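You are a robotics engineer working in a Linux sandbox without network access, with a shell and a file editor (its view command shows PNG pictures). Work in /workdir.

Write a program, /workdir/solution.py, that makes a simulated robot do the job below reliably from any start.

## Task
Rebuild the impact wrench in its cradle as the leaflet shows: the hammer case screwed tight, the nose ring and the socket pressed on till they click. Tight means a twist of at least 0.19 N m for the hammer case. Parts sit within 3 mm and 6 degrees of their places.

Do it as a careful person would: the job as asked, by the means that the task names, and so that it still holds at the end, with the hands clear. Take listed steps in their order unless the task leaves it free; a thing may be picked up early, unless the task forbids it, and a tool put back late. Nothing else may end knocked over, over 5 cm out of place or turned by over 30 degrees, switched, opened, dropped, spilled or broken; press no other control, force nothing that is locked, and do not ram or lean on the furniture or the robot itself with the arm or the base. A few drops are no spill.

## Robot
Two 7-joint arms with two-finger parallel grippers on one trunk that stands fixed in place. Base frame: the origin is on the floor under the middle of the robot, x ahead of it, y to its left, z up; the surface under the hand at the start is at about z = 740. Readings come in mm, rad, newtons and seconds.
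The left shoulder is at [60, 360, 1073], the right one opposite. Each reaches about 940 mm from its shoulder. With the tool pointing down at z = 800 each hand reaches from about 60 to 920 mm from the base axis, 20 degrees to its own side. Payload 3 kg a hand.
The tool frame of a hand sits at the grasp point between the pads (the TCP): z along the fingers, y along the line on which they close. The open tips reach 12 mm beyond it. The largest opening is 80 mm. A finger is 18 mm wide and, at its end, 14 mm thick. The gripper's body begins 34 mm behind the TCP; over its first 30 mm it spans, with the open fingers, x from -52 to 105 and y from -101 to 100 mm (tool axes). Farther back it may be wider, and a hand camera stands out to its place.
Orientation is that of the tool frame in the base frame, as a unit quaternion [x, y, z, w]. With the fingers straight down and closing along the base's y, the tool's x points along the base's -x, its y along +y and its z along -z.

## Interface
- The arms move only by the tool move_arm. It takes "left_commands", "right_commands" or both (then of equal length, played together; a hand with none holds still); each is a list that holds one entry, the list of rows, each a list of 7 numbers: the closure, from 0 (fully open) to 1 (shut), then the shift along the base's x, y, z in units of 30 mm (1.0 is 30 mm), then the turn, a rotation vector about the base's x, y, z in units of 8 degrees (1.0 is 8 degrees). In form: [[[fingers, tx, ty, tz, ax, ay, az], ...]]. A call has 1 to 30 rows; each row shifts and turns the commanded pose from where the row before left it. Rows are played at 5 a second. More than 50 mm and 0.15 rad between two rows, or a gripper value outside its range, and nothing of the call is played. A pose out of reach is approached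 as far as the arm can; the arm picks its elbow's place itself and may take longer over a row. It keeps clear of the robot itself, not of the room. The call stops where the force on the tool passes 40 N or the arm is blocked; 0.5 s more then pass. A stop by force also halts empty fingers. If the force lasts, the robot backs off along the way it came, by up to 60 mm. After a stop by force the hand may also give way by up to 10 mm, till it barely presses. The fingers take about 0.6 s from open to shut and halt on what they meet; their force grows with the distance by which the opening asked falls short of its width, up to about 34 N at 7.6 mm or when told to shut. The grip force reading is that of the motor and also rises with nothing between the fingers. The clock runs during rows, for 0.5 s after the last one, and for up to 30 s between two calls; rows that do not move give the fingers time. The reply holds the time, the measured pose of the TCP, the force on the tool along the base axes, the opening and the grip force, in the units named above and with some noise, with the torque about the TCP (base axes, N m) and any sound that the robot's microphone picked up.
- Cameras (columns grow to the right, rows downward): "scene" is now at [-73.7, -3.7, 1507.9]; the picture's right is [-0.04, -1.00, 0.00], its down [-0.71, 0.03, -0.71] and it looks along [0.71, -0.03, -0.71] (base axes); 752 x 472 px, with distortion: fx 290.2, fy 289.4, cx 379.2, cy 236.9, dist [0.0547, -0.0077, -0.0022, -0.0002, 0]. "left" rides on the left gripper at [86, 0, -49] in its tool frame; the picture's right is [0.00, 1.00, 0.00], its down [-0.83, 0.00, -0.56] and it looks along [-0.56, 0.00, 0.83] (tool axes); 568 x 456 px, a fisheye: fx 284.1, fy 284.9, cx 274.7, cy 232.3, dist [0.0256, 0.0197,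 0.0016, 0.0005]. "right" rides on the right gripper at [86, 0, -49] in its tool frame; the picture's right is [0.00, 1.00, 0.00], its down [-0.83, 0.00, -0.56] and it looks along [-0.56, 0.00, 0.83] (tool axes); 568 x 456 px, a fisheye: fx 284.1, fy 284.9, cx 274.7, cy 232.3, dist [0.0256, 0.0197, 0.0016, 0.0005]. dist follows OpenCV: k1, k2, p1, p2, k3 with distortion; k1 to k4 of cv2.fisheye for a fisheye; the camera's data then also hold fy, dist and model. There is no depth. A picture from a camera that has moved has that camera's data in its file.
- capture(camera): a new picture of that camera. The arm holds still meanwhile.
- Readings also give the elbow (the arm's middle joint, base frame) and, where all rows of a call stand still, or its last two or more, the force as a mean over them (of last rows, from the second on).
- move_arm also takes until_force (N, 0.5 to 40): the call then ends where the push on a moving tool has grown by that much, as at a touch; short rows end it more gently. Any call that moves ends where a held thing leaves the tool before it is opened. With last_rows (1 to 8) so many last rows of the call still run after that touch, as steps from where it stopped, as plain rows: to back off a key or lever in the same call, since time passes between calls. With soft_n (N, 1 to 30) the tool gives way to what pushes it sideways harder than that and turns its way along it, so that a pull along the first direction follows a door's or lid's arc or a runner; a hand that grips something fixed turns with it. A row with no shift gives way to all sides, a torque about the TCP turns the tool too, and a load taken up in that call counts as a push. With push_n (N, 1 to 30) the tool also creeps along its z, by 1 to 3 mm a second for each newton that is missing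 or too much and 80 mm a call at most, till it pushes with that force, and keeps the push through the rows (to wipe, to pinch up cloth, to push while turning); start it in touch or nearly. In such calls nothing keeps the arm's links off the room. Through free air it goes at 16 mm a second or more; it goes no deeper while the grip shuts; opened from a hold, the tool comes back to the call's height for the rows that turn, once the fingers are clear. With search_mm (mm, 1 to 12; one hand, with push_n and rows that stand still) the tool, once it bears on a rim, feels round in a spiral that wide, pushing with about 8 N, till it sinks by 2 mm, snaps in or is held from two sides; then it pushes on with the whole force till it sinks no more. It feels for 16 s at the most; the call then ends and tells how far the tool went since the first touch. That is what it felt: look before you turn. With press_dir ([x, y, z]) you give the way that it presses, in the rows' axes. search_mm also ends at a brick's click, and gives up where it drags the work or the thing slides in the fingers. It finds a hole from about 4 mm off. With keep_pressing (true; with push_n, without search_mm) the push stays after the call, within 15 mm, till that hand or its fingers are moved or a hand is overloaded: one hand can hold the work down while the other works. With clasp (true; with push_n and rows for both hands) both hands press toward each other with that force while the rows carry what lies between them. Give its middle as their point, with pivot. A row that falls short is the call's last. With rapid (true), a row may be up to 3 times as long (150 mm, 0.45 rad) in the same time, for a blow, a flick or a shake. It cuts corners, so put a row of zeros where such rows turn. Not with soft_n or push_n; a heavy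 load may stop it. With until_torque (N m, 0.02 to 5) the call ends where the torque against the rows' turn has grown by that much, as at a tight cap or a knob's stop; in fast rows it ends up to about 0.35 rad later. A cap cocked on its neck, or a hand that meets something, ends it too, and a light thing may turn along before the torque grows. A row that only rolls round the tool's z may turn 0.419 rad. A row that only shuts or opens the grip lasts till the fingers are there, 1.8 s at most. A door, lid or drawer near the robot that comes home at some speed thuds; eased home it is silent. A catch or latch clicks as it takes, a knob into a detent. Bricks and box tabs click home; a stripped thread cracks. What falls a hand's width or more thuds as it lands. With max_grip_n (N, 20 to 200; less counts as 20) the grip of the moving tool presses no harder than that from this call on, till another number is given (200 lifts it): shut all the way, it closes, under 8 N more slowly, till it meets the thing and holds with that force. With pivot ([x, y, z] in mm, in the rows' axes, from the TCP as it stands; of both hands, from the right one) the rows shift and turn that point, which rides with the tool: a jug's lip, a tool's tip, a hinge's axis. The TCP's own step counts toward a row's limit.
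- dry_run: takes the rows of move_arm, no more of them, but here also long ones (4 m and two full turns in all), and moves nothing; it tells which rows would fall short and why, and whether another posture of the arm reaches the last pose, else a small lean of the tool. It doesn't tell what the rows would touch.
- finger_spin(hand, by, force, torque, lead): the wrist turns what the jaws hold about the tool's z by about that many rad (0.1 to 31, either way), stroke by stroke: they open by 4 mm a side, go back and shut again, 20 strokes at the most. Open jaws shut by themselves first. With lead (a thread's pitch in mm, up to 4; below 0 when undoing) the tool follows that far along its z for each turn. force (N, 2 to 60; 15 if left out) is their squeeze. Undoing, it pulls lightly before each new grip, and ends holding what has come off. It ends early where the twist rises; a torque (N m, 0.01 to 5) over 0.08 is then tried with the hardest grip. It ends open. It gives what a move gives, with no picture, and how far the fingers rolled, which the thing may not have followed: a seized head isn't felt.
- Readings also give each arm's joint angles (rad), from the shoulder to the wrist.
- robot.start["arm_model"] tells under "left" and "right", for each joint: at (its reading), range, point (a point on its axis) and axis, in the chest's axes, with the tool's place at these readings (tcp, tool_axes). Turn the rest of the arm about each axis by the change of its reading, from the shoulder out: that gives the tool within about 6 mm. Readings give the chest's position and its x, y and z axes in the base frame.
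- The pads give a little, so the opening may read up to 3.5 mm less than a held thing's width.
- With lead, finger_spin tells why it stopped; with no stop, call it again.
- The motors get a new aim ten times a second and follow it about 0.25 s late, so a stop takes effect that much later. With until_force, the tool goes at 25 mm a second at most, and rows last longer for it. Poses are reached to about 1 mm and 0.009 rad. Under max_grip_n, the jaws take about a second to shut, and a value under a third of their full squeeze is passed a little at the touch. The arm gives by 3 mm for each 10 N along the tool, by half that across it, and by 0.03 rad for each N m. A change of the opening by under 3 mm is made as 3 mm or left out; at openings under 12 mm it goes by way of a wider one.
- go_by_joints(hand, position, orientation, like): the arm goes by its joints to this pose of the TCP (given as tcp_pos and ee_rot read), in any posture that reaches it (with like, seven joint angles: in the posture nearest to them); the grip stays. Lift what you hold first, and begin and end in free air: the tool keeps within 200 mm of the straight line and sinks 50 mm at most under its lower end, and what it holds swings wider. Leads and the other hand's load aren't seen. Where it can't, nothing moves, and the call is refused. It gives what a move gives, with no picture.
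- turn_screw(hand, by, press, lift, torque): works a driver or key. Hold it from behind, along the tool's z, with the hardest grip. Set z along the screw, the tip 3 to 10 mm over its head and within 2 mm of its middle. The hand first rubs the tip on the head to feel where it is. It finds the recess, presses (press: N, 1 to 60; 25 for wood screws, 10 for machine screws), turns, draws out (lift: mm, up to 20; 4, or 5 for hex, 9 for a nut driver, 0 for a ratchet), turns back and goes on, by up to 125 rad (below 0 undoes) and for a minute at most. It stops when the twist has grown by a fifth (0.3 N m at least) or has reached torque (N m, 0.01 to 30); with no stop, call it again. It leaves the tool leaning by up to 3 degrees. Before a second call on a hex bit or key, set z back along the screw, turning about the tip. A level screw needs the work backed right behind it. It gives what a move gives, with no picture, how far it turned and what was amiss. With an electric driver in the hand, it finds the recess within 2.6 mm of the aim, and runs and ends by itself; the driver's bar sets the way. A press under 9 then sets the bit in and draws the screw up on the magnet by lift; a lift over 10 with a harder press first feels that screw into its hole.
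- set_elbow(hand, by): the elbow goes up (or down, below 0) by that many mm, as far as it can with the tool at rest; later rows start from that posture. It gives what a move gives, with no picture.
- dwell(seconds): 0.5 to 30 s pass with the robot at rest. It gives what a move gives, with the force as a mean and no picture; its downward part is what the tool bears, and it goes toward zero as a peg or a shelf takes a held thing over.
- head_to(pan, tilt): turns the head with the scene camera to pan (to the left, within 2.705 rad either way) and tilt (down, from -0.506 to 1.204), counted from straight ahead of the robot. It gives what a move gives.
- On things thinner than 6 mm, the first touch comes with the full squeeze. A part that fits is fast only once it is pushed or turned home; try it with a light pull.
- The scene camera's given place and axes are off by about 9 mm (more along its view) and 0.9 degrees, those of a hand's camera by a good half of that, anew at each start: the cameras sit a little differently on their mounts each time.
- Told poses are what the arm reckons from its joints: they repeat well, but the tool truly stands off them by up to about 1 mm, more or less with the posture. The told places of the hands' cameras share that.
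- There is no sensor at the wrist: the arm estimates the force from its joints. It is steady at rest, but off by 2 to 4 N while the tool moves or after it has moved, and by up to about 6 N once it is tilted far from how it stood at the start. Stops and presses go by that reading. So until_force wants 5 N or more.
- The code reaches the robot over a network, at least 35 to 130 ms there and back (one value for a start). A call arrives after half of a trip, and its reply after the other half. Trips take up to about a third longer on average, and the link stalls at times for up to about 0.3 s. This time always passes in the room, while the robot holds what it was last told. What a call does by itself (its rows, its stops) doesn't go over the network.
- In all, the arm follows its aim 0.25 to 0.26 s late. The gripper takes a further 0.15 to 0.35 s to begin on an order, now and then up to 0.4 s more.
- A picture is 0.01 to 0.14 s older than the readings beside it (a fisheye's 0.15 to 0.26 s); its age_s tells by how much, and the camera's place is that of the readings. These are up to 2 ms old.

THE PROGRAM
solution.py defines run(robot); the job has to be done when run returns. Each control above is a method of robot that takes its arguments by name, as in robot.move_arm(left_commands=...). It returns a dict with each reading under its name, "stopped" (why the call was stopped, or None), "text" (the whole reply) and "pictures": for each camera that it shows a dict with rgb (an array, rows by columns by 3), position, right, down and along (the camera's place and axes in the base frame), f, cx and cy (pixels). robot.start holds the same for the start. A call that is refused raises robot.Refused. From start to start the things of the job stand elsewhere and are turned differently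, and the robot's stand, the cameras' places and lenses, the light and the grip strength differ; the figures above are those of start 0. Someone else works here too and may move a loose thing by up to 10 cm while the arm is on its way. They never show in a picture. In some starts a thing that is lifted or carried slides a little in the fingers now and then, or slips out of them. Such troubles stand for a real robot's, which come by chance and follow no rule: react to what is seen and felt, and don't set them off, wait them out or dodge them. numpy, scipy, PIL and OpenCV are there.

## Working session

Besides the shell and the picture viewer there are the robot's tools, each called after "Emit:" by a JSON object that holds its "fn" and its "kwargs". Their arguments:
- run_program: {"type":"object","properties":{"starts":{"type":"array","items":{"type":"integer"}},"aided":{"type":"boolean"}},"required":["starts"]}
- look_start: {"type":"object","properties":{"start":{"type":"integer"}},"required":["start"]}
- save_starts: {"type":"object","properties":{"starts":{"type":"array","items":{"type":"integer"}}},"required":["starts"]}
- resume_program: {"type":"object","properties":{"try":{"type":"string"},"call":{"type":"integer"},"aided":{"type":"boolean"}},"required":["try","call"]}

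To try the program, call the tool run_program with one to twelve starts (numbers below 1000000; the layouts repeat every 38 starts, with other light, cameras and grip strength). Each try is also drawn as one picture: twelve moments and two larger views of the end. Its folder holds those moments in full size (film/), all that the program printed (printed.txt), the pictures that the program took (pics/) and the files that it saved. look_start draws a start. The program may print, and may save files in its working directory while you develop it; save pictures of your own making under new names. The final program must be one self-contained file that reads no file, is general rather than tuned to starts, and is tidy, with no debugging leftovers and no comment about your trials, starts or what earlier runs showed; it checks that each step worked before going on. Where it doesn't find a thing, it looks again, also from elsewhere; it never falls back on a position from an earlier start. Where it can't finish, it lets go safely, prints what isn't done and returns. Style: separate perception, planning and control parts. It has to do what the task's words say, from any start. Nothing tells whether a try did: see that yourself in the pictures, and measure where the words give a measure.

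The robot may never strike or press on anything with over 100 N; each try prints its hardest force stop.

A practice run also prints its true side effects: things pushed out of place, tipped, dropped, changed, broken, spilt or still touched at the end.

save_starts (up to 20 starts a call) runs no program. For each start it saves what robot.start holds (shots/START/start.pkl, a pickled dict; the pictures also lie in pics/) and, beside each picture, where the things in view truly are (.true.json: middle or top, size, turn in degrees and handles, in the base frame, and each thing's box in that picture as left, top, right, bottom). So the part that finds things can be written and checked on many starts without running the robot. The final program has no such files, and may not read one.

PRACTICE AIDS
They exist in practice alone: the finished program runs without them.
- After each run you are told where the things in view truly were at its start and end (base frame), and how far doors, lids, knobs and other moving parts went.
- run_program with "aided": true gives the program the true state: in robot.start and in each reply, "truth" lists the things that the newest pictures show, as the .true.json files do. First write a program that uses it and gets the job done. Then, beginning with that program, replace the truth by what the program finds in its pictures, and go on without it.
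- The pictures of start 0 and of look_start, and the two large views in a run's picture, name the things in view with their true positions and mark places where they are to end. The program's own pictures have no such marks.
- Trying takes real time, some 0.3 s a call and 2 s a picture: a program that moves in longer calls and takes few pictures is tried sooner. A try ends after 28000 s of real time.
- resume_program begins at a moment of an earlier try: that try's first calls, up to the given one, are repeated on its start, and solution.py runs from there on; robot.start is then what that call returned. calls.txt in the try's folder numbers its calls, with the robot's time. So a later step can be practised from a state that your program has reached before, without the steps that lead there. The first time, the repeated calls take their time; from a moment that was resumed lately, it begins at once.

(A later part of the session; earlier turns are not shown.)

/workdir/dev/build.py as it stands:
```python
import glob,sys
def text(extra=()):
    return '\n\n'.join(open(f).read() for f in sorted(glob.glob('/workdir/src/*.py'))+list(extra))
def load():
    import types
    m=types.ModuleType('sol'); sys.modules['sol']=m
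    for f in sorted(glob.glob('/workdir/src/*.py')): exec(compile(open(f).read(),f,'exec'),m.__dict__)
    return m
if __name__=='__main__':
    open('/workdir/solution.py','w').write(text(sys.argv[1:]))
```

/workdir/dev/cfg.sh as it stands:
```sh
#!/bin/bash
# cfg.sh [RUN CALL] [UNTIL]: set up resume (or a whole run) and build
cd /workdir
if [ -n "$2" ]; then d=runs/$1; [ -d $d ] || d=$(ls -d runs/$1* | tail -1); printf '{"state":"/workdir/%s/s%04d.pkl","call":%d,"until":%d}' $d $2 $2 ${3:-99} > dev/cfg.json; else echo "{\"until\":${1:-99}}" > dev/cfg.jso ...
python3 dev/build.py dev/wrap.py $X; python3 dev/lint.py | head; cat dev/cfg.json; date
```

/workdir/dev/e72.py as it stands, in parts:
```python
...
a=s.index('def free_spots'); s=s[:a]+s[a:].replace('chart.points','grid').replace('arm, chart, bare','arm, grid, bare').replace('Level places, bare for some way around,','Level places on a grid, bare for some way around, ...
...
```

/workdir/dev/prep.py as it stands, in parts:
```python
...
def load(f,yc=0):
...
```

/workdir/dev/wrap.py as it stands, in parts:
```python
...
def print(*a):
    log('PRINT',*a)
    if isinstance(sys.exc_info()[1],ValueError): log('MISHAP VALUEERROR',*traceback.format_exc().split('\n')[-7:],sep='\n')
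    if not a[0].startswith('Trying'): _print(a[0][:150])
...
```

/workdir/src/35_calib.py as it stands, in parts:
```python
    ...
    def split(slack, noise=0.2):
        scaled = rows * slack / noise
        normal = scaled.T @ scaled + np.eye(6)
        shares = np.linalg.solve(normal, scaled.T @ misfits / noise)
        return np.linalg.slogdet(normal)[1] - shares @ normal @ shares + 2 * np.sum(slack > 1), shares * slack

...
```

Emit:
{"fn": "run_program", "kwargs": {"starts": [169,170,171,172,173,174,175,176,177,178]}}

```text
start 169: the program ran to its end; ended at 980 s after 381 calls; force stops 0; side effects: none; picture: runs/062_start169/film.png
truly, at the start (base frame, mm): copper wound stator middle [687.0, 227.0, 765.0], turned -57.0 degrees; magnet rotor middle [589.0, 313.0, 781.0], turned -106.0 degrees; bearing plate middle [728.0, 141.0, 752.0], turned -105.0 degrees; planet carrier middle [723.0, 370.0, 756.0], turned -179.0 degrees; brass planet gear middle [780.0, 337.0, 758.0], turned -80.0 degrees; brass planet gear middle [797.0, 299.0, 758.0], turned -80.0 degrees; brass planet gear middle [794.0, 260.0, 758.0], turned -80.0 degrees; ring gear middle [621.0, 174.0, 756.0], turned 2.0 degrees; cam shaft middle [687.0, 162.0, 774.0], turned -179.0 degrees; brass spring seat middle [630.0, -200.0, 761.0], turned -90.0 degrees; blue spring middle [741.0, -144.0, 755.0], turned -101.0 degrees; impact hammer middle [553.0, -349.0, 759.0], turned 97.0 degrees; winged anvil middle [748.0, -230.0, 770.0], turned 168.0 degrees; white thrust washer middle [697.0, -262.0, 758.0], turned -90.0 degrees; hammer case middle [913.0, -209.0, 769.0], turned -2.0 degrees; rubber nose ring middle [775.0, -310.0, 754.0], turned -90.0 degrees
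truly, at the end (base frame, mm): hammer case middle [665.0, 1.0, 852.0], turned 28.0 degrees; rubber nose ring middle [665.0, 1.0, 894.0], turned -91.0 degrees; black nut socket middle [665.0, 2.0, 920.0], turned -88.0 degrees; hammer parts board middle [700.0, -265.0, 751.0], turned -90.0 degrees; motor parts board middle [718.0, 255.0, 751.0], turned -80.0 degrees; stripped wrench body middle [734.0, 1.0, 805.0], turned -90.0 degrees; service cradle middle [740.0, 0.0, 767.0], turned -90.0 degrees; wrench leaflet middle [1026.0, -13.0, 873.0], turned -88.0 degrees
The wrench is rebuilt.

start 170: the program ran to its end; ended at 1001 s after 388 calls; force stops 0; side effects: none; picture: runs/062_start170/film.png
truly, at the start (base frame, mm): copper wound stator middle [660.0, 132.0, 765.0], turned -168.0 degrees; magnet rotor middle [761.0, 319.0, 752.0], turned 7.0 degrees; bearing plate middle [658.0, 56.0, 755.0], turned 62.0 degrees; planet carrier middle [562.0, 44.0, 754.0], turned 43.0 degrees; brass planet gear middle [756.0, 243.0, 758.0], turned -84.0 degrees; brass planet gear middle [770.0, 204.0, 758.0], turned -84.0 degrees; brass planet gear middle [764.0, 166.0, 758.0], turned -84.0 degrees; ring gear middle [831.0, 110.0, 753.0], turned 30.0 degrees; cam shaft middle [663.0, 290.0, 769.0], turned 14.0 degrees; brass spring seat middle [630.0, -300.0, 761.0], turned -90.0 degrees; blue spring middle [834.0, -370.0, 756.0], turned 71.0 degrees; impact hammer middle [553.0, -520.0, 755.0], turned -53.0 degrees; winged anvil middle [579.0, -316.0, 770.0], turned 9.0 degrees; white thrust washer middle [697.0, -362.0, 758.0], turned -90.0 degrees; hammer case middle [794.0, -278.0, 778.0], turned -87.0 degrees; rubber nose ring middle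 [550.0, -390.0, 745.0], turned 103.0 degrees
truly, at the end (base frame, mm): hammer case middle [666.0, -100.0, 852.0], turned -115.0 degrees; rubber nose ring middle [666.0, -100.0, 894.0], turned 151.0 degrees; black nut socket middle [666.0, -100.0, 920.0], turned -176.0 degrees; motor parts board middle [688.0, 166.0, 751.0], turned -84.0 degrees; hammer parts board middle [700.0, -365.0, 751.0], turned -90.0 degrees; stripped wrench body middle [734.0, -100.0, 805.0], turned -90.0 degrees; service cradle middle [740.0, -100.0, 767.0], turned -90.0 degrees; wrench leaflet middle [1021.0, -154.0, 873.0], turned -85.0 degrees
The wrench is rebuilt.

start 171: the program ran to its end; ended at 1021 s after 411 calls; force stops 1, the hardest at 40 N; side effects: none; picture: runs/062_start171/film.png
truly, at the start (base frame, mm): copper wound stator middle [628.0, 298.0, 765.0], turned -87.0 degrees; magnet rotor middle [652.0, 185.0, 781.0], turned -124.0 degrees; bearing plate middle [704.0, 138.0, 754.0], turned 129.0 degrees; planet carrier middle [580.0, 154.0, 758.0], turned 96.0 degrees; brass planet gear middle [767.0, 320.0, 758.0], turned -87.0 degrees; brass planet gear middle [779.0, 281.0, 758.0], turned -87.0 degrees; brass planet gear middle [771.0, 243.0, 758.0], turned -87.0 degrees; ring gear middle [778.0, 186.0, 756.0], turned -87.0 degrees; cam shaft middle [695.0, 278.0, 778.0], turned 82.0 degrees; brass spring seat middle [630.0, -200.0, 761.0], turned -90.0 degrees; blue spring middle [593.0, -138.0, 751.0], turned 124.0 degrees; impact hammer middle [604.0, -378.0, 762.0], turned 27.0 degrees; winged anvil middle [764.0, -237.0, 770.0], turned -5.0 degrees; white thrust washer middle [697.0, -262.0, 758.0], turned -90.0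 degrees; hammer case middle [788.0, -109.0, 769.0], turned 89.0 degrees; rubber nose ring middle [775.0, -310.0, 754.0], turned -90.0 degrees
truly, at the end (base frame, mm): hammer case middle [666.0, 0.0, 852.0], turned -8.0 degrees; rubber nose ring middle [666.0, 0.0, 894.0], turned -69.0 degrees; black nut socket middle [666.0, 0.0, 920.0], turned -93.0 degrees; motor parts board middle [695.0, 246.0, 751.0], turned -87.0 degrees; hammer parts board middle [700.0, -265.0, 751.0], turned -90.0 degrees; stripped wrench body middle [734.0, 0.0, 805.0], turned -90.0 degrees; service cradle middle [740.0, 0.0, 767.0], turned -90.0 degrees; wrench leaflet middle [1032.0, 82.0, 873.0], turned -78.0 degrees
Trying again: the ring gear has moved.
The wrench is rebuilt.

start 172: the program ran to its end; ended at 1023 s after 396 calls; force stops 0; side effects: none; picture: runs/062_start172/film.png
truly, at the start (base frame, mm): copper wound stator middle [566.0, 269.0, 762.0], turned -113.0 degrees; magnet rotor middle [765.0, 184.0, 781.0], turned 8.0 degrees; bearing plate middle [840.0, 180.0, 751.0], turned 124.0 degrees; planet carrier middle [618.0, 194.0, 758.0], turned -64.0 degrees; brass planet gear middle [775.0, 335.0, 758.0], turned -90.0 degrees; brass planet gear middle [785.0, 295.0, 758.0], turned -90.0 degrees; brass planet gear middle [775.0, 257.0, 758.0], turned -90.0 degrees; ring gear middle [572.0, 386.0, 751.0], turned -110.0 degrees; cam shaft middle [696.0, 382.0, 771.0], turned 93.0 degrees; brass spring seat middle [629.0, -186.0, 761.0], turned -91.0 degrees; blue spring middle [753.0, -170.0, 760.0], turned 141.0 degrees; impact hammer middle [641.0, -453.0, 755.0], turned -149.0 degrees; winged anvil middle [844.0, -321.0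, 761.0], turned -115.0 degrees; white thrust washer middle [695.0, -249.0, 758.0], turned -91.0 degrees; hammer case middle [837.0, -220.0, 776.0], turned -23.0 degrees; rubber nose ring middle [772.0, -298.0, 754.0], turned -91.0 degrees
truly, at the end (base frame, mm): hammer case middle [666.0, 0.0, 852.0], turned 102.0 degrees; rubber nose ring middle [666.0, 0.0, 894.0], turned -76.0 degrees; black nut socket middle [667.0, 0.0, 920.0], turned -96.0 degrees; hammer parts board middle [698.0, -252.0, 751.0], turned -91.0 degrees; motor parts board middle [700.0, 265.0, 751.0], turned -90.0 degrees; stripped wrench body middle [734.0, 0.0, 805.0], turned -90.0 degrees; service cradle middle [740.0, 0.0, 767.0], turned -90.0 degrees; wrench leaflet middle [1024.0, -25.0, 873.0], turned -90.0 degrees
The wrench is rebuilt.

start 173: the program ran to its end; ended at 1249 s after 510 calls; force stops 0; side effects: none; picture: runs/062_start173/film.png
truly, at the start (base frame, mm): copper wound stator middle [755.0, 144.0, 765.0], turned -64.0 degrees; magnet rotor middle [762.0, 265.0, 762.0], turned 7.0 degrees; bearing plate middle [845.0, 300.0, 752.0], turned -169.0 degrees; planet carrier middle [704.0, 366.0, 754.0], turned 66.0 degrees; brass planet gear middle [783.0, 317.0, 758.0], turned -88.0 degrees; brass planet gear middle [794.0, 277.0, 758.0], turned -88.0 degrees; brass planet gear middle [786.0, 239.0, 758.0], turned -88.0 degrees; ring gear middle [667.0, 197.0, 756.0], turned -20.0 degrees; cam shaft middle [565.0, 359.0, 765.0], turned 16.0 degrees; brass spring seat middle [630.0, -200.0, 761.0], turned -90.0 degrees; blue spring middle [578.0, -190.0, 760.0], turned -130.0 degrees; impact hammer middle [544.0, -351.0, 755.0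], turned -29.0 degrees; winged anvil middle [735.0, -192.0, 770.0], turned -116.0 degrees; white thrust washer middle [697.0, -262.0, 758.0], turned -90.0 degrees; hammer case middle [911.0, -201.0, 769.0], turned -12.0 degrees; rubber nose ring middle [775.0, -310.0, 754.0], turned -90.0 degrees
truly, at the end (base frame, mm): hammer case middle [665.0, 0.0, 852.0], turned 49.0 degrees; rubber nose ring middle [665.0, 0.0, 894.0], turned -84.0 degrees; black nut socket middle [666.0, -1.0, 921.0], turned 5.0 degrees; motor parts board middle [710.0, 245.0, 751.0], turned -88.0 degrees; hammer parts board middle [699.0, -265.0, 751.0], turned -90.0 degrees; stripped wrench body middle [734.0, 0.0, 805.0], turned -90.0 degrees; service cradle middle [740.0, 0.0, 767.0], turned -90.0 degrees; wrench leaflet middle [1025.0, -49.0, 873.0], turned -86.0 degrees
Trying again: the fingers do not hold the planet carrier.
Trying again: the fingers do not hold the ring gear.
Trying again: the fingers do not hold the hammer.
The wrench is rebuilt.

start 174: the program ran to its end; ended at 1171 s after 466 calls; force stops 0; side effects: none; picture: runs/062_start174/film.png
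truly, at the start (base frame, mm): copper wound stator middle [582.0, 207.0, 765.0], turned -50.0 degrees; magnet rotor middle [875.0, 220.0, 752.0], turned 96.0 degrees; bearing plate middle [644.0, 78.0, 755.0], turned -20.0 degrees; planet carrier middle [825.0, 282.0, 755.0], turned 161.0 degrees; brass planet gear middle [771.0, 242.0, 758.0], turned -86.0 degrees; brass planet gear middle [784.0, 203.0, 758.0], turned -86.0 degrees; brass planet gear middle [777.0, 165.0, 758.0], turned -86.0 degrees; ring gear middle [838.0, 88.0, 753.0], turned 142.0 degrees; cam shaft middle [718.0, 199.0, 778.0], turned -91.0 degrees; brass spring seat middle [630.0, -300.0, 761.0], turned -90.0 degrees; blue spring middle [840.0, -360.0, 751.0], turned -32.0 degrees; impact hammer middle [608.0, -440.0, 764.0], turned 158.0 degrees; winged anvil middle [646.0, -241.0, 761.0], turned -57.0 degrees; white thrust washer middle [697.0, -362.0, 758.0], turned -90.0 degrees; hammer case middle [799.0, -290.0, 778.0], turned 99.0 degrees; rubber nose ring middle [775.0, -410.0, 754.0], turned -90.0 degrees
truly, at the end (base frame, mm): hammer case middle [666.0, -100.0, 852.0], turned -126.0 degrees; rubber nose ring middle [666.0, -100.0, 894.0], turned -79.0 degrees; black nut socket middle [666.0, -99.0, 920.0], turned -85.0 degrees; hammer parts board middle [700.0, -365.0, 751.0], turned -90.0 degrees; motor parts board middle [702.0, 167.0, 751.0], turned -85.0 degrees; stripped wrench body middle [734.0, -100.0, 805.0], turned -90.0 degrees; service cradle middle [740.0, -100.0, 767.0], turned -90.0 degrees; wrench leaflet middle [1032.0, -50.0, 873.0], turned -100.0 degrees
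Trying again: the fingers do not hold the rotor.
Trying again: the planet carrier has moved.
The wrench is rebuilt.

start 175: the program ran to its end; ended at 942 s after 378 calls; force stops 0; side effects: none; picture: runs/062_start175/film.png
truly, at the start (base frame, mm): copper wound stator middle [838.0, 196.0, 762.0], turned 146.0 degrees; magnet rotor middle [748.0, 304.0, 781.0], turned 5.0 degrees; bearing plate middle [670.0, 146.0, 751.0], turned -83.0 degrees; planet carrier middle [630.0, 201.0, 758.0], turned 128.0 degrees; brass planet gear middle [772.0, 338.0, 758.0], turned -88.0 degrees; brass planet gear middle [783.0, 298.0, 758.0], turned -88.0 degrees; brass planet gear middle [774.0, 260.0, 758.0], turned -88.0 degrees; ring gear middle [556.0, 345.0, 752.0], turned -166.0 degrees; cam shaft middle [750.0, 205.0, 774.0], turned -21.0 degrees; brass spring seat middle [630.0, -200.0, 761.0], turned -90.0 degrees; blue spring middle [555.0, -182.0, 751.0], turned 138.0 degrees; impact hammer middle [639.0, -350.0, 764.0], turned -176.0 degrees; winged anvil middle [847.0, -180.0, 766.0], turned -114.0 degrees; white thrust washer middle [697.0, -262.0, 758.0], turned -90.0 degrees; hammer case middle [755.0, -173.0, 778.0], turned -75.0 degrees; rubber nose ring middle [775.0, -310.0, 754.0], turned -90.0 degrees
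truly, at the end (base frame, mm): hammer case middle [666.0, 0.0, 852.0], turned -125.0 degrees; rubber nose ring middle [666.0, 0.0, 894.0], turned -91.0 degrees; black nut socket middle [667.0, 0.0, 920.0], turned 92.0 degrees; hammer parts board middle [700.0, -265.0, 751.0], turned -90.0 degrees; motor parts board middle [699.0, 265.0, 751.0], turned -88.0 degrees; stripped wrench body middle [734.0, 0.0, 805.0], turned -90.0 degrees; service cradle middle [740.0, 0.0, 767.0], turned -90.0 degrees; wrench leaflet middle [1029.0, 5.0, 873.0], turned -84.0 degrees
The wrench is rebuilt.

start 176: the program ran to its end; ended at 1080 s after 431 calls; force stops 0; side effects: none; picture: runs/062_start176/film.png
truly, at the start (base frame, mm): copper wound stator middle [836.0, 378.0, 761.0], turned -61.0 degrees; magnet rotor middle [766.0, 170.0, 781.0], turned -2.0 degrees; bearing plate middle [566.0, 254.0, 752.0], turned -137.0 degrees; planet carrier middle [618.0, 155.0, 757.0], turned 78.0 degrees; brass planet gear middle [775.0, 335.0, 758.0], turned -90.0 degrees; brass planet gear middle [785.0, 295.0, 758.0], turned -90.0 degrees; brass planet gear middle [775.0, 257.0, 758.0], turned -90.0 degrees; ring gear middle [698.0, 156.0, 754.0], turned -121.0 degrees; cam shaft middle [840.0, 301.0, 770.0], turned -177.0 degrees; brass spring seat middle [630.0, -200.0, 761.0], turned -90.0 degrees; blue spring middle [699.0, -169.0, 760.0], turned -51.0 degrees; impact hammer middle [650.0, -432.0, 755.0], turned -165.0 degrees; winged anvil middle [586.0, -125.0, 749.0], turned -37.0 degrees; white thrust washer middle [697.0, -262.0, 758.0], turned -90.0 degrees; hammer case middle [886.0, -148.0, 769.0], turned 24.0 degrees; rubber nose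 ring middle [772.0, -287.0, 754.0], turned 98.0 degrees
truly, at the end (base frame, mm): hammer case middle [666.0, 0.0, 852.0], turned 93.0 degrees; rubber nose ring middle [666.0, 0.0, 894.0], turned 92.0 degrees; black nut socket middle [666.0, 1.0, 920.0], turned 92.0 degrees; hammer parts board middle [700.0, -265.0, 751.0], turned -90.0 degrees; motor parts board middle [701.0, 266.0, 751.0], turned -90.0 degrees; stripped wrench body middle [734.0, 1.0, 805.0], turned -90.0 degrees; service cradle middle [740.0, 0.0, 767.0], turned -90.0 degrees; wrench leaflet middle [1040.0, 23.0, 873.0], turned -98.0 degrees
The wrench is rebuilt.

start 177: the program ran to its end; ended at 1299 s after 518 calls; force stops 0; side effects: none; picture: runs/062_start177/film.png
truly, at the start (base frame, mm): copper wound stator middle [556.0, 293.0, 756.0], turned 80.0 degrees; magnet rotor middle [620.0, 337.0, 772.0], turned -95.0 degrees; bearing plate middle [635.0, 137.0, 755.0], turned -68.0 degrees; planet carrier middle [600.0, 99.0, 756.0], turned 13.0 degrees; brass planet gear middle [795.0, 271.0, 758.0], turned -93.0 degrees; brass planet gear middle [803.0, 231.0, 758.0], turned -93.0 degrees; brass planet gear middle [791.0, 194.0, 758.0], turned -93.0 degrees; ring gear middle [666.0, 233.0, 756.0], turned 159.0 degrees; cam shaft middle [667.0, 106.0, 774.0], turned 42.0 degrees; brass spring seat middle [630.0, -250.0, 761.0], turned -90.0 degrees; blue spring middle [625.0, -192.0, 751.0], turned -167.0 degrees; impact hammer middle [615.0, -386.0, 764.0], turned -40.0 degrees; winged anvil middle [704.0, -225.0, 770.0], turned -179.0 degrees; white thrust washer middle [697.0, -312.0, 758.0], turned -90.0 degrees; hammer case middle [861.0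, -188.0, 769.0], turned -114.0 degrees; rubber nose ring middle [775.0, -360.0, 754.0], turned -90.0 degrees
truly, at the end (base frame, mm): hammer case middle [666.0, -50.0, 852.0], turned 60.0 degrees; rubber nose ring middle [666.0, -50.0, 894.0], turned -74.0 degrees; black nut socket middle [666.0, -50.0, 920.0], turned -94.0 degrees; hammer parts board middle [699.0, -313.0, 751.0], turned -90.0 degrees; motor parts board middle [717.0, 205.0, 751.0], turned -93.0 degrees; stripped wrench body middle [734.0, -50.0, 805.0], turned -90.0 degrees; service cradle middle [740.0, -50.0, 767.0], turned -90.0 degrees; wrench leaflet middle [1019.0, -28.0, 873.0], turned -94.0 degrees
Trying again: the nose ring is not seen in the fingers.
Trying again: the right hand did not get to where it was sent.
Trying again: the right hand did not get to where it was sent.
Trying again: the right hand did not get to where it was sent.
Trying again: the socket has moved.
The wrench is rebuilt.

start 178: the program ran to its end; ended at 1295 s after 516 calls; force stops 0; side effects: none; picture: runs/062_start178/film.png
truly, at the start (base frame, mm): copper wound stator middle [572.0, 161.0, 761.0], turned -66.0 degrees; magnet rotor middle [881.0, 293.0, 753.0], turned 91.0 degrees; bearing plate middle [656.0, 382.0, 752.0], turned -62.0 degrees; planet carrier middle [568.0, 372.0, 755.0], turned 120.0 degrees; brass planet gear middle [775.0, 335.0, 758.0], turned -90.0 degrees; brass planet gear middle [785.0, 295.0, 758.0], turned -90.0 degrees; brass planet gear middle [775.0, 257.0, 758.0], turned -90.0 degrees; ring gear middle [840.0, 362.0, 752.0], turned 90.0 degrees; cam shaft middle [842.0, 187.0, 770.0], turned 93.0 degrees; brass spring seat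 middle [630.0, -200.0, 761.0], turned -90.0 degrees; blue spring middle [741.0, -143.0, 751.0], turned -18.0 degrees; impact hammer middle [597.0, -341.0, 764.0], turned -63.0 degrees; winged anvil middle [697.0, -200.0, 770.0], turned -90.0 degrees; white thrust washer middle [697.0, -262.0, 758.0], turned -90.0 degrees; hammer case middle [895.0, -157.0, 769.0], turned 18.0 degrees; rubber nose ring middle [794.0, -290.0, 754.0], turned -66.0 degrees
truly, at the end (base frame, mm): hammer case middle [665.0, 0.0, 852.0], turned 64.0 degrees; rubber nose ring middle [665.0, 0.0, 894.0], turned -67.0 degrees; black nut socket middle [665.0, -1.0, 920.0], turned -95.0 degrees; hammer parts board middle [700.0, -265.0, 751.0], turned -90.0 degrees; motor parts board middle [700.0, 265.0, 751.0], turned -90.0 degrees; stripped wrench body middle [733.0, 0.0, 805.0], turned -90.0 degrees; service cradle middle [740.0, 0.0, 767.0], turned -90.0 degrees; wrench leaflet middle [1019.0, 42.0, 873.0], turned -88.0 degrees
Trying again: the fingers do not hold the cam shaft.
Trying again: the fingers do not hold the socket.
The wrench is rebuilt.
```

```bash
cd /workdir && python3 - <<'E'
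import cv2,numpy as np,glob
T=[]
for s in range(169,179):
    im=cv2.imread(f'runs/062_start{s}/film.png')[600:1000,640:1280]
    t=cv2.resize(im[120:400,150:430],(250,250)); t=(255*(t/255.)**.7).astype(np.uint8)
    cv2.putText(t,str(s),(4,16),0,.6,(255,255,255),2); T.append(t)
cv2.imwrite('pics/a.png',np.vstack([np.hstack(T[:5]),np.hstack(T[5:])]))
E
ls runs/062_start177/film | tr '\n' ' '; echo; sed -n '345,470p' runs/062_start177/calls.txt | awk '{printf "%s:%s:%s ", $1,$2,substr($4,1,3)}'; grep -v "move_arm$\|capture$\|go_by_joints$" runs/062_start177/calls.txt | head; grep -B6 "MISHAP the right hand did not get" runs/05[4-9]*/log.txt | cut -c1-260
```

```text
00_0s.png 01_67s.png 02_97s.png 03_156s.png 04_229s.png 05_287s.png 06_411s.png 07_515s.png 08_715s.png 09_1040s.png 10_1156s.png 11_1299s.png 
345:878.6:cap 346:883.7:mov 347:883.8:cap 348:889.3:mov 349:889.4:cap 350:893.9:mov 351:893.9:cap 352:898.4:mov 353:898.5:cap 354:902.1:mov 355:902.2:cap 356:905.9:mov 357:905.9:cap 358:909.6:mov 359:909.6:cap 360:913.7:mov 361:913.8:cap 362:918.2:mov 363:918.3:cap 364:921.8:mov 365:921.8:cap 366:925.3:mov 367:925.4:cap 368:929.4:mov 369:929.5:cap 370:933.4:mov 371:933.4:cap 372:941.2:mov 373:941.2:cap 374:945.7:mov 375:945.8:cap 376:951.7:mov 377:951.8:cap 378:955.4:mov 379:957.4:mov 380:962.5:mov 381:962.5:cap 382:962.6:cap 383:965.9:mov 384:967.3:mov 385:969.6:mov 386:971.3:mov 387:973.7:mov 388:976.6:mov 389:982.1:mov 390:984.7:mov 391:984.8:cap 392:984.8:cap 393:989.9:mov 394:990.0:cap 395:995.1:mov 396:995.1:cap 397:1001.6:mov 398:1001.7:cap 399:1007.0:mov 400:1007.1:cap 401:1009.7:mov 402:1011.9:mov 403:1015.9:mov 404:1017.1:mov 405:1019.1:go_ 406:1021.4:mov 407:1028.0:mov 408:1028.0:cap 409:1033.1:mov 410:1033.2:cap 411:1039.7:mov 412:1039.7:cap 413:1045.0:mov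 414:1045.1:cap 415:1052.0:mov 416:1058.9:mov 417:1059.0:cap 418:1064.1:mov 419:1064.2:cap 420:1070.6:mov 421:1070.7:cap 422:1076.0:mov 423:1076.0:cap 424:1078.6:mov 425:1080.9:mov 426:1084.9:mov 427:1086.0:mov 428:1088.1:go_ 429:1090.3:mov 430:1096.7:mov 431:1096.8:cap 432:1101.0:mov 433:1101.1:cap 434:1107.5:mov 435:1107.6:cap 436:1111.9:mov 437:1112.0:cap 438:1118.9:mov 439:1119.0:cap 440:1122.6:mov 441:1124.3:mov 442:1128.6:mov 443:1132.4:mov 444:1134.2:mov 445:1136.5:mov 446:1141.4:mov 447:1141.5:cap 448:1146.0:mov 449:1146.0:cap 450:1151.5:mov 451:1151.6:cap 452:1156.1:mov 453:1156.2:cap 454:1162.0:mov 455:1162.0:cap 456:1166.7:mov 457:1166.7:cap 458:1171.2:mov 459:1171.3:cap 460:1175.7:mov 461:1175.8:cap 462:1179.5:mov 463:1179.5:cap 464:1183.2:mov 465:1183.2:cap 466:1186.9:mov 467:1187.0:cap 468:1191.0:mov 469:1191.1:cap 470:1195.5:mov 319 795.2 s finger_spin
320 816.8 s finger_spin
runs/054_start126/log.txt-  plan cost 1.5 grasp [ 702.85 -441.25  762.11] lean 0 yaw 44 home [666.23 -99.07 889.56] t0.0@0 y45.0 fall 0.0
runs/054_start126/log.txt-   #350 move_a r16  [ 703.8 -441.8  811.9] F[0.1 1.4 0.4] w61.9 E-341,1265 q0.3,0.7  
runs/054_start126/log.txt-  reach_f nose ri [ 703.02 -441.38  748.97] t0.0@85 y40.2 s0.51
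runs/054_start126/log.txt-   #352 move_a r15 {'until_force': 8} [ 703.3 -442.   761.7] F[-0.5  0.9  0.7] w61.9 E-343,1237 q0.4,0.6  
runs/054_start126/log.txt-   #353 move_a r4  [ 703.3 -442.   761.8] F[-0.5  0.9  1.5] w46.5 E-343,1237 q0.4,0.6  
runs/054_start126/log.txt-   #354 move_a r21  [ 665.4 -100.1  926.6] F[0.6 0.6 1.4] w46.5 E-242,1311 q0.2,0.9 stopped in row 21 (right hand): the held thing left the tool; the commanded pose is now the measured one 
runs/054_start126/log.txt:  MISHAP the right hand did not get to where it was sent
runs/054_start126/log.txt-PRINT Trying again: the right hand did not get to where it was sent.
runs/054_start126/log.txt-STEP 15 nose ring call 354 t=1026s cpu=146 DOUBT
runs/054_start126/log.txt-   #355 move_a r17  [ 668.5 -124.9  943.9] F[ 0.5 -0.3 -0.1] w46.4 E-254,1321 q0.2,0.9 stopped in row 3 (right hand): the held thing left the tool; the commanded pose is now the measured one 
runs/054_start126/log.txt:  MISHAP the right hand did not get to where it was sent
```

View /workdir/pics/a.png

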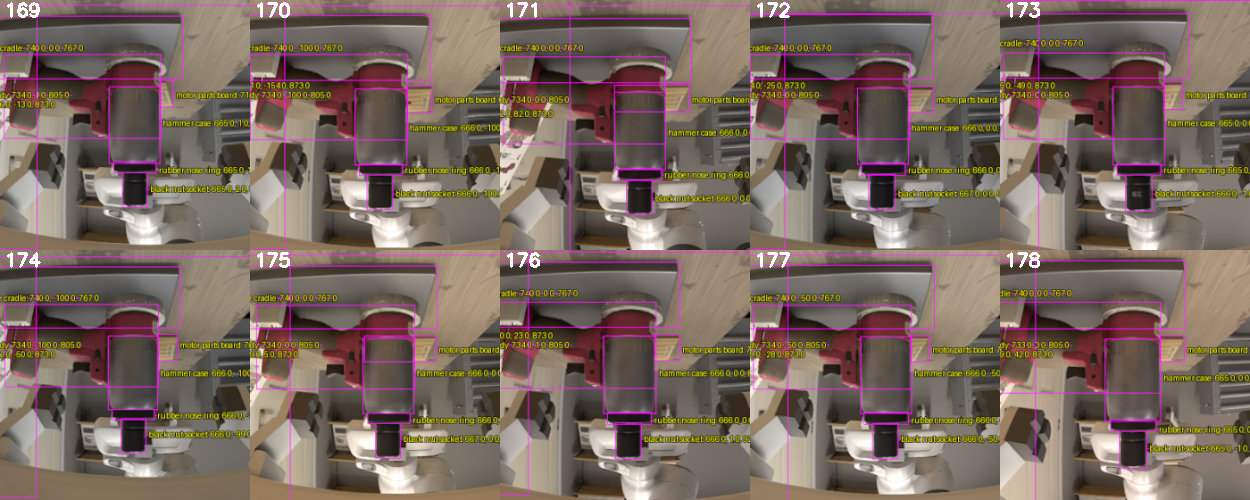

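```bash
cd /workdir && dev/cfg.sh | tail -2; python3 - <<'E'
import json,glob,numpy as np
for f in sorted(glob.glob('/workdir/runs/062_start177/pics/*_right.json'))[-48:-22]:
    d=json.load(open(f)); print(f.split('/')[-1][:3], np.round(d['position']), np.round(d['along'],2))
E
sed -n '/#354 /,/STEP 16/p' runs/054_start126/log.txt | grep -v "^     reg" | sed "s/move_a //;s/'until_force'/uf/;s/   */ /g;s/; the commanded pose is now the measured one//;s/\[ /[/g" | cut -c1-140 | head -40
```

```text
{"until":99}
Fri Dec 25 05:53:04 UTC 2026
417 [ 647. -220.  971.] [ 0.28  0.49 -0.82]
419 [ 734. -432.  882.] [ 0.28  0.49 -0.83]
421 [ 702. -314.  882.] [ 0.49 -0.28 -0.83]
423 [ 714. -415.  861.] [ 0.42  0.38 -0.83]
427 [ 622. -122.  976.] [ 0.29  0.48 -0.83]
438 [ 644. -132. 1000.] [ 0.15  0.54 -0.83]
441 [ 579.  -50. 1032.] [ 0.56 -0.   -0.83]
443 [ 708. -125. 1032.] [-0.27  0.49 -0.83]
445 [ 735. -549.  878.] [-0.01  0.57 -0.82]
447 [ 660. -420.  880.] [ 0.48 -0.28 -0.83]
457 [ 580.  -51. 1031.] [ 0.56 -0.   -0.83]
459 [ 710. -125. 1032.] [-0.28  0.49 -0.83]
462 [ 735. -549.  878.] [-0.    0.56 -0.83]
464 [ 660. -420.  878.] [ 0.49 -0.28 -0.83]
467 [ 579.  -51. 1032.] [ 0.56  0.   -0.83]
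469 [ 709. -125. 1031.] [-0.28  0.49 -0.83]
471 [ 735. -548.  879.] [-0.    0.56 -0.83]
473 [ 660. -420.  879.] [ 0.49 -0.27 -0.83]
484 [ 666. -136. 1033.] [ 0.    0.56 -0.83]
486 [ 753.  -50. 1033.] [-0.56  0.   -0.83]
488 [ 692. -538.  880.] [ 0.28  0.49 -0.83]
490 [ 810. -505.  880.] [-0.49  0.28 -0.83]
492 [ 799. -520.  855.] [-0.42  0.37 -0.83]
500 [ 623. -125. 1032.] [ 0.28  0.49 -0.83]
502 [ 592.   -8. 1032.] [ 0.49 -0.28 -0.83]
504 [ 656. -312.  888.] [ 0.28  0.49 -0.83]
 #354 r21 [665.4 -100.1 926.6] F[0.6 0.6 1.4] w46.5 E-242,1311 q0.2,0.9 stopped in row 21 (right hand): the held thing left the tool 
 MISHAP the right hand did not get to where it was sent
PRINT Trying again: the right hand did not get to where it was sent.
STEP 15 nose ring call 354 t=1026s cpu=146 DOUBT
 #355 r17 [668.5 -124.9 943.9] F[0.5 -0.3 -0.1] w46.4 E-254,1321 q0.2,0.9 stopped in row 3 (right hand): the held thing left the tool 
 MISHAP the right hand did not get to where it was sent
PRINT Trying again: the right hand did not get to where it was sent.
STEP 15 nose ring call 355 t=1028s cpu=146 DOUBT
 #356 r16 [689.4 -359.9 782.9] F[-0.2 -0.2 1.5] w46.4 E-317,1263 q0.3,0.6 
 #357 r17 {uf: 5} [689.1 -359.7 763. ] F[0.5 0.7 0.9] w46.9 E-317,1252 q0.3,0.6 stopped in row 15 (right hand): touch 
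 #358 r4 [689.2 -359.7 762.9] F[0.5 0.8 0.9] w55.9 E-317,1251 q0.3,0.6 
 #359 r9 [689.2 -360.4 812.8] F[0.6 -0.2 0.4] w55.9 E-319,1280 q0.3,0.6 
 #360 r17 [667. -99.9 982.8] F[0.2 -0.4 -0.3] w80.0 E-239,1324 q0.2,1.0 
 #362 r18 [667.4 -99.7 982.7] F[-0.4 0.2 1. ] w80.0 E-261,1326 q0.1,1.0 
STEP 15 nose ring call 363 t=1041s cpu=147
 #364 r18 [577.3 -233.6 921.8] F[0.9 0.3 -0.3] w80.0 E-305,1370 q0.1,0.7 
 #366 r18 [577.3 -499.1 921.6] F[0. 0.3 0.6] w80.0 E-357,1367 q0.2,0.7 
 #368 r18 [560.6 -513.5 921.4] F[0.6 0.6 0.9] w80.0 E-377,1373 q0.1,0.7 
 #370 r14 [640.1 -343.3 921.6] F[-0.7 0.1 1.1] w80.0 E-326,1351 q0.2,0.8 
 #372 r15 [760.4 -493.9 921.9] F[0. 0.2 0.8] w80.0 E-366,1266 q0.3,1.0 
 #374 r14 [822.1 -312.2 936.6] F[-1.2 0.7 1.6] w80.0 E-320,1233 q0.4,1.1 
 #376 r16 [795.8 -500.3 944.4] F[-0.1 -0.3 1.4] w80.0 E-336,1266 q0.6,0.8 
 #378 r18 [837.7 -235. 953.1] F[0.2 0.3 1.3] w80.0 E-242,1243 q0.5,0.7 
 #380 r13 [745.5 -315.7 921.2] F[0. 0.7 1.6] w80.0 E-245,1268 q0.6,1.0 
 #382 r13 [579.4 -330.1 920.4] F[0.3 0.5 1.1] w80.0 E-272,1363 q0.4,0.7 
 #384 r16 [601.5 -159.8 920.5] F[2.3 -0.6 0.1] w80.0 E-237,1344 q0.3,0.8 
 #386 r14 [688.8 -194.3 920.9] F[-0.9 1.2 0.5] w80.0 E-247,1308 q0.3,0.9 
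 SEARCH right []
 board [622.29 -406.64 739.72] t0.0@33 y7.4 s0.70
STEP 15 nose ring call 387 t=1076s cpu=155
 #388 r13 [689.2 -359.5 832.4] F[0.6 0.2 1.2] w80.0 E-284,1282 q0.4,0.7 
 #390 r18 [689.2 -359.7 832.1] F[0.6 0.1 1.4] w80.0 E-334,1291 q0.2,0.7 
 rec nose ri [688.98 -359.63 749.62] t0.0@-76 y-0.0 s0.57
 plan cost 1.7 grasp [688.98 -359.63 762.12] lean 0 yaw 59 home [666.23 -99.07 889.56] t0.0@0 y15.0 fall 0.2
 #392 r19 [689.6 -359.5 812.6] F[0.2 0.5 0.7] w62.8 E-284,1271 q0.5,0.7 
 reach_f nose ri [688.82 -359.54 749.62] t0.0@15 y-0.0 s0.54
 #394 r15 {uf: 8} [689.5 -359.5 762. ] F[0.3 -0.9 1.1] w62.8 E-280,1242 q0.5,0.6 
 #395 r4 [689.5 -359.4 762.2] F[-0.9 -0.4 3.3] w45.8 E-280,1242 q0.5,0.6 
 #396 r18 [667.2 -98.9 927.4] F[-0.1 -0.3 1.3] w45.4 E-223,1306 q0.3,0.9 
 held nose ri [667.23 -97.52 914.68] t0.0@53 y15.0 s0.21
```

Emit:
{"fn": "run_program", "kwargs": {"starts": [177]}}

```text
start 177: the program ran to its end; ended at 1021 s after 399 calls; force stops 0; side effects: none; picture: runs/063_start177/film.png
truly, at the start (base frame, mm): copper wound stator middle [556.0, 293.0, 756.0], turned 80.0 degrees; magnet rotor middle [620.0, 337.0, 772.0], turned -95.0 degrees; bearing plate middle [635.0, 137.0, 755.0], turned -68.0 degrees; planet carrier middle [600.0, 99.0, 756.0], turned 13.0 degrees; brass planet gear middle [795.0, 271.0, 758.0], turned -93.0 degrees; brass planet gear middle [803.0, 231.0, 758.0], turned -93.0 degrees; brass planet gear middle [791.0, 194.0, 758.0], turned -93.0 degrees; ring gear middle [666.0, 233.0, 756.0], turned 159.0 degrees; cam shaft middle [667.0, 106.0, 774.0], turned 42.0 degrees; brass spring seat middle [630.0, -250.0, 761.0], turned -90.0 degrees; blue spring middle [625.0, -192.0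, 751.0], turned -167.0 degrees; impact hammer middle [615.0, -386.0, 764.0], turned -40.0 degrees; winged anvil middle [704.0, -225.0, 770.0], turned -179.0 degrees; white thrust washer middle [697.0, -312.0, 758.0], turned -90.0 degrees; hammer case middle [861.0, -188.0, 769.0], turned -114.0 degrees; rubber nose ring middle [775.0, -360.0, 754.0], turned -90.0 degrees
truly, at the end (base frame, mm): hammer case middle [666.0, -50.0, 852.0], turned 74.0 degrees; rubber nose ring middle [666.0, -50.0, 894.0], turned -79.0 degrees; black nut socket middle [666.0, -49.0, 920.0], turned 179.0 degrees; hammer parts board middle [699.0, -314.0, 751.0], turned -90.0 degrees; motor parts board middle [716.0, 205.0, 751.0], turned -93.0 degrees; stripped wrench body middle [734.0, -50.0, 805.0], turned -90.0 degrees; service cradle middle [740.0, -50.0, 767.0], turned -90.0 degrees; wrench leaflet middle [1019.0, -28.0, 873.0], turned -94.0 degrees
The wrench is rebuilt.
```

```bash
cd /workdir && cat > solution.py <<'E'
def run(robot):
    s = robot.start
    print("stopped:", s.get("stopped"))
    for k in ("right_tcp_pos", "right_ee_rot", "right_contact_force", "right_joint angles", "right_elbow", "right_gripper_width"):
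        print(k, s[k])
    print(s.get("text", "")[-400:])
E
```

```text
(no output)
```

Emit:
{"fn": "resume_program", "kwargs": {"try": "062_start177", "call": 415}}

```text
start 177: the program ran to its end; ended at 1052 s after 0 calls; force stops 0; side effects: none; picture: runs/064_start177/film.png
truly, at the start (base frame, mm): copper wound stator middle [556.0, 293.0, 756.0], turned 80.0 degrees; magnet rotor middle [620.0, 337.0, 772.0], turned -95.0 degrees; bearing plate middle [635.0, 137.0, 755.0], turned -68.0 degrees; planet carrier middle [600.0, 99.0, 756.0], turned 13.0 degrees; brass planet gear middle [795.0, 271.0, 758.0], turned -93.0 degrees; brass planet gear middle [803.0, 231.0, 758.0], turned -93.0 degrees; brass planet gear middle [791.0, 194.0, 758.0], turned -93.0 degrees; ring gear middle [666.0, 233.0, 756.0], turned 159.0 degrees; cam shaft middle [667.0, 106.0, 774.0], turned 42.0 degrees; brass spring seat middle [630.0, -250.0, 761.0], turned -90.0 degrees; blue spring middle [625.0, -192.0, 751.0], turned -167.0 degrees; impact hammer middle [615.0, -386.0, 764.0], turned -40.0 degrees; winged anvil middle [704.0, -225.0, 770.0], turned -179.0 degrees; white thrust washer middle [697.0, -312.0, 758.0], turned -90.0 degrees; hammer case middle [861.0, -188.0, 769.0], turned -114.0 degrees; rubber nose ring middle [775.0, -360.0, 754.0], turned -90.0 degrees
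truly, at the end (base frame, mm): copper wound stator middle [666.0, -50.0, 789.0], turned 96.0 degrees; magnet rotor middle [665.0, -50.0, 798.0], turned -80.0 degrees; bearing plate middle [665.0, -51.0, 811.0], turned -12.0 degrees; planet carrier middle [665.0, -51.0, 826.0], turned -90.0 degrees; brass planet gear middle [660.0, -61.0, 826.0], turned -158.0 degrees; brass planet gear middle [677.0, -51.0, 826.0], turned -41.0 degrees; brass planet gear middle [659.0, -41.0, 826.0], turned -87.0 degrees; ring gear middle [666.0, -51.0, 823.0], turned -161.0 degrees; cam shaft middle [666.0, -51.0, 856.0], turned 30.0 degrees; brass spring seat middle [666.0, -51.0, 840.0], turned -119.0 degrees; blue spring middle [666.0, -50.0, 850.0], turned 148.0 degrees; impact hammer middle [666.0, -50.0, 864.0], turned -90.0 degrees; winged anvil middle [665.0, -51.0, 894.0], turned -91.0 degrees; white thrust washer middle [665.0, -50.0, 881.0], turned -90.0 degrees; hammer case middle [666.0, -50.0, 852.0], turned 60.0 degrees; rubber nose ring middle [666.0, -50.0, 894.0], turned -74.0 degrees
stopped: None
right_tcp_pos [758.3, -484.7, 799.6]
right_ee_rot [0.891, -0.379, -0.236, -0.083]
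right_contact_force [-0.6, -1.9, 2.0]
right_joint angles [-0.307, 1.349, 0.188, 0.555, 0.056, 1.689, -2.569]
right_elbow [374.9, -444.0, 1063.0]
right_gripper_width 39.6
88, 0.555, 0.056, 1.689, -2.569]
right_elbow: [374.9, -444.0, 1063.0]
right hand out of reach, approached as far as the arm can: row 24 (row 24: the arm is stretched; short by 2.0 mm and 0.07 rad)
right joints allow a turn about the tool's z of: [4.712, -1.047]
chest position: [-0.1, 0.2, 1073.2]
chest axes: [[1.0, 0.0, 0.0001], [0.0, 1.0, 0.0], [-0.0001, 0.0, 1.0]]
head pan, tilt: [-0.009, 0.759]
```

Emit:
{"fn": "resume_program", "kwargs": {"try": "062_start177", "call": 406}}

```text
start 177: the program ran to its end; ended at 1021 s after 0 calls; force stops 0; side effects: none; picture: runs/065_start177/film.png
truly, at the start (base frame, mm): copper wound stator middle [556.0, 293.0, 756.0], turned 80.0 degrees; magnet rotor middle [620.0, 337.0, 772.0], turned -95.0 degrees; bearing plate middle [635.0, 137.0, 755.0], turned -68.0 degrees; planet carrier middle [600.0, 99.0, 756.0], turned 13.0 degrees; brass planet gear middle [795.0, 271.0, 758.0], turned -93.0 degrees; brass planet gear middle [803.0, 231.0, 758.0], turned -93.0 degrees; brass planet gear middle [791.0, 194.0, 758.0], turned -93.0 degrees; ring gear middle [666.0, 233.0, 756.0], turned 159.0 degrees; cam shaft middle [667.0, 106.0, 774.0], turned 42.0 degrees; brass spring seat middle [630.0, -250.0, 761.0], turned -90.0 degrees; blue spring middle [625.0, -192.0, 751.0], turned -167.0 degrees; impact hammer middle [615.0, -386.0, 764.0], turned -40.0 degrees; winged anvil middle [704.0, -225.0, 770.0], turned -179.0 degrees; white thrust washer middle [697.0, -312.0, 758.0], turned -90.0 degrees; hammer case middle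 [861.0, -188.0, 769.0], turned -114.0 degrees; rubber nose ring middle [775.0, -360.0, 754.0], turned -90.0 degrees
truly, at the end (base frame, mm): copper wound stator middle [666.0, -50.0, 789.0], turned 96.0 degrees; magnet rotor middle [665.0, -50.0, 798.0], turned -80.0 degrees; bearing plate middle [665.0, -51.0, 811.0], turned -12.0 degrees; planet carrier middle [665.0, -51.0, 826.0], turned -90.0 degrees; brass planet gear middle [660.0, -61.0, 826.0], turned -158.0 degrees; brass planet gear middle [677.0, -51.0, 826.0], turned -41.0 degrees; brass planet gear middle [659.0, -41.0, 826.0], turned -87.0 degrees; ring gear middle [666.0, -51.0, 823.0], turned -161.0 degrees; cam shaft middle [666.0, -51.0, 856.0], turned 30.0 degrees; brass spring seat middle [666.0, -51.0, 840.0], turned -119.0 degrees; blue spring middle [666.0, -50.0, 850.0], turned 148.0 degrees; impact hammer middle [666.0, -50.0, 864.0], turned -90.0 degrees; winged anvil middle [665.0, -51.0, 894.0], turned -91.0 degrees; white thrust washer middle [665.0, -50.0, 881.0], turned -90.0 degrees; hammer case middle [666.0, -50.0, 852.0], turned 60.0 degrees; rubber nose ring middle [666.0, -50.0, 894.0], turned -74.0 degrees
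stopped: None
right_tcp_pos [758.9, -428.5, 954.5]
right_ee_rot [0.192, 0.965, 0.063, -0.17]
right_contact_force [0.2, -0.9, 0.5]
right_joint angles [0.01, 0.892, -0.272, 0.991, 0.335, 1.63, 0.154]
right_elbow [355.9, -378.9, 1210.1]
right_gripper_width 39.6
01, -0.77, 1.02]
right_moment: [0.16, 0.17, -0.09]
right_gripper_width: 39.6
right_grip_force: 0.1
right_joint angles: [0.01, 0.892, -0.272, 0.991, 0.335, 1.63, 0.154]
right_elbow: [355.9, -378.9, 1210.1]
right joints allow a turn about the tool's z of: [1.92, -4.014]
chest position: [-0.0, 0.2, 1073.2]
chest axes: [[1.0, 0.0, 0.0], [0.0, 1.0, 0.0], [0.0, 0.0, 1.0]]
head pan, tilt: [-0.009, 0.759]
```

```bash
cd /workdir && python3 dev/build.py && cmp solution.py final_candidate_1.py && md5sum solution.py
```

```text
12b387205c4628fd19c54b7323c3208f  solution.py
```

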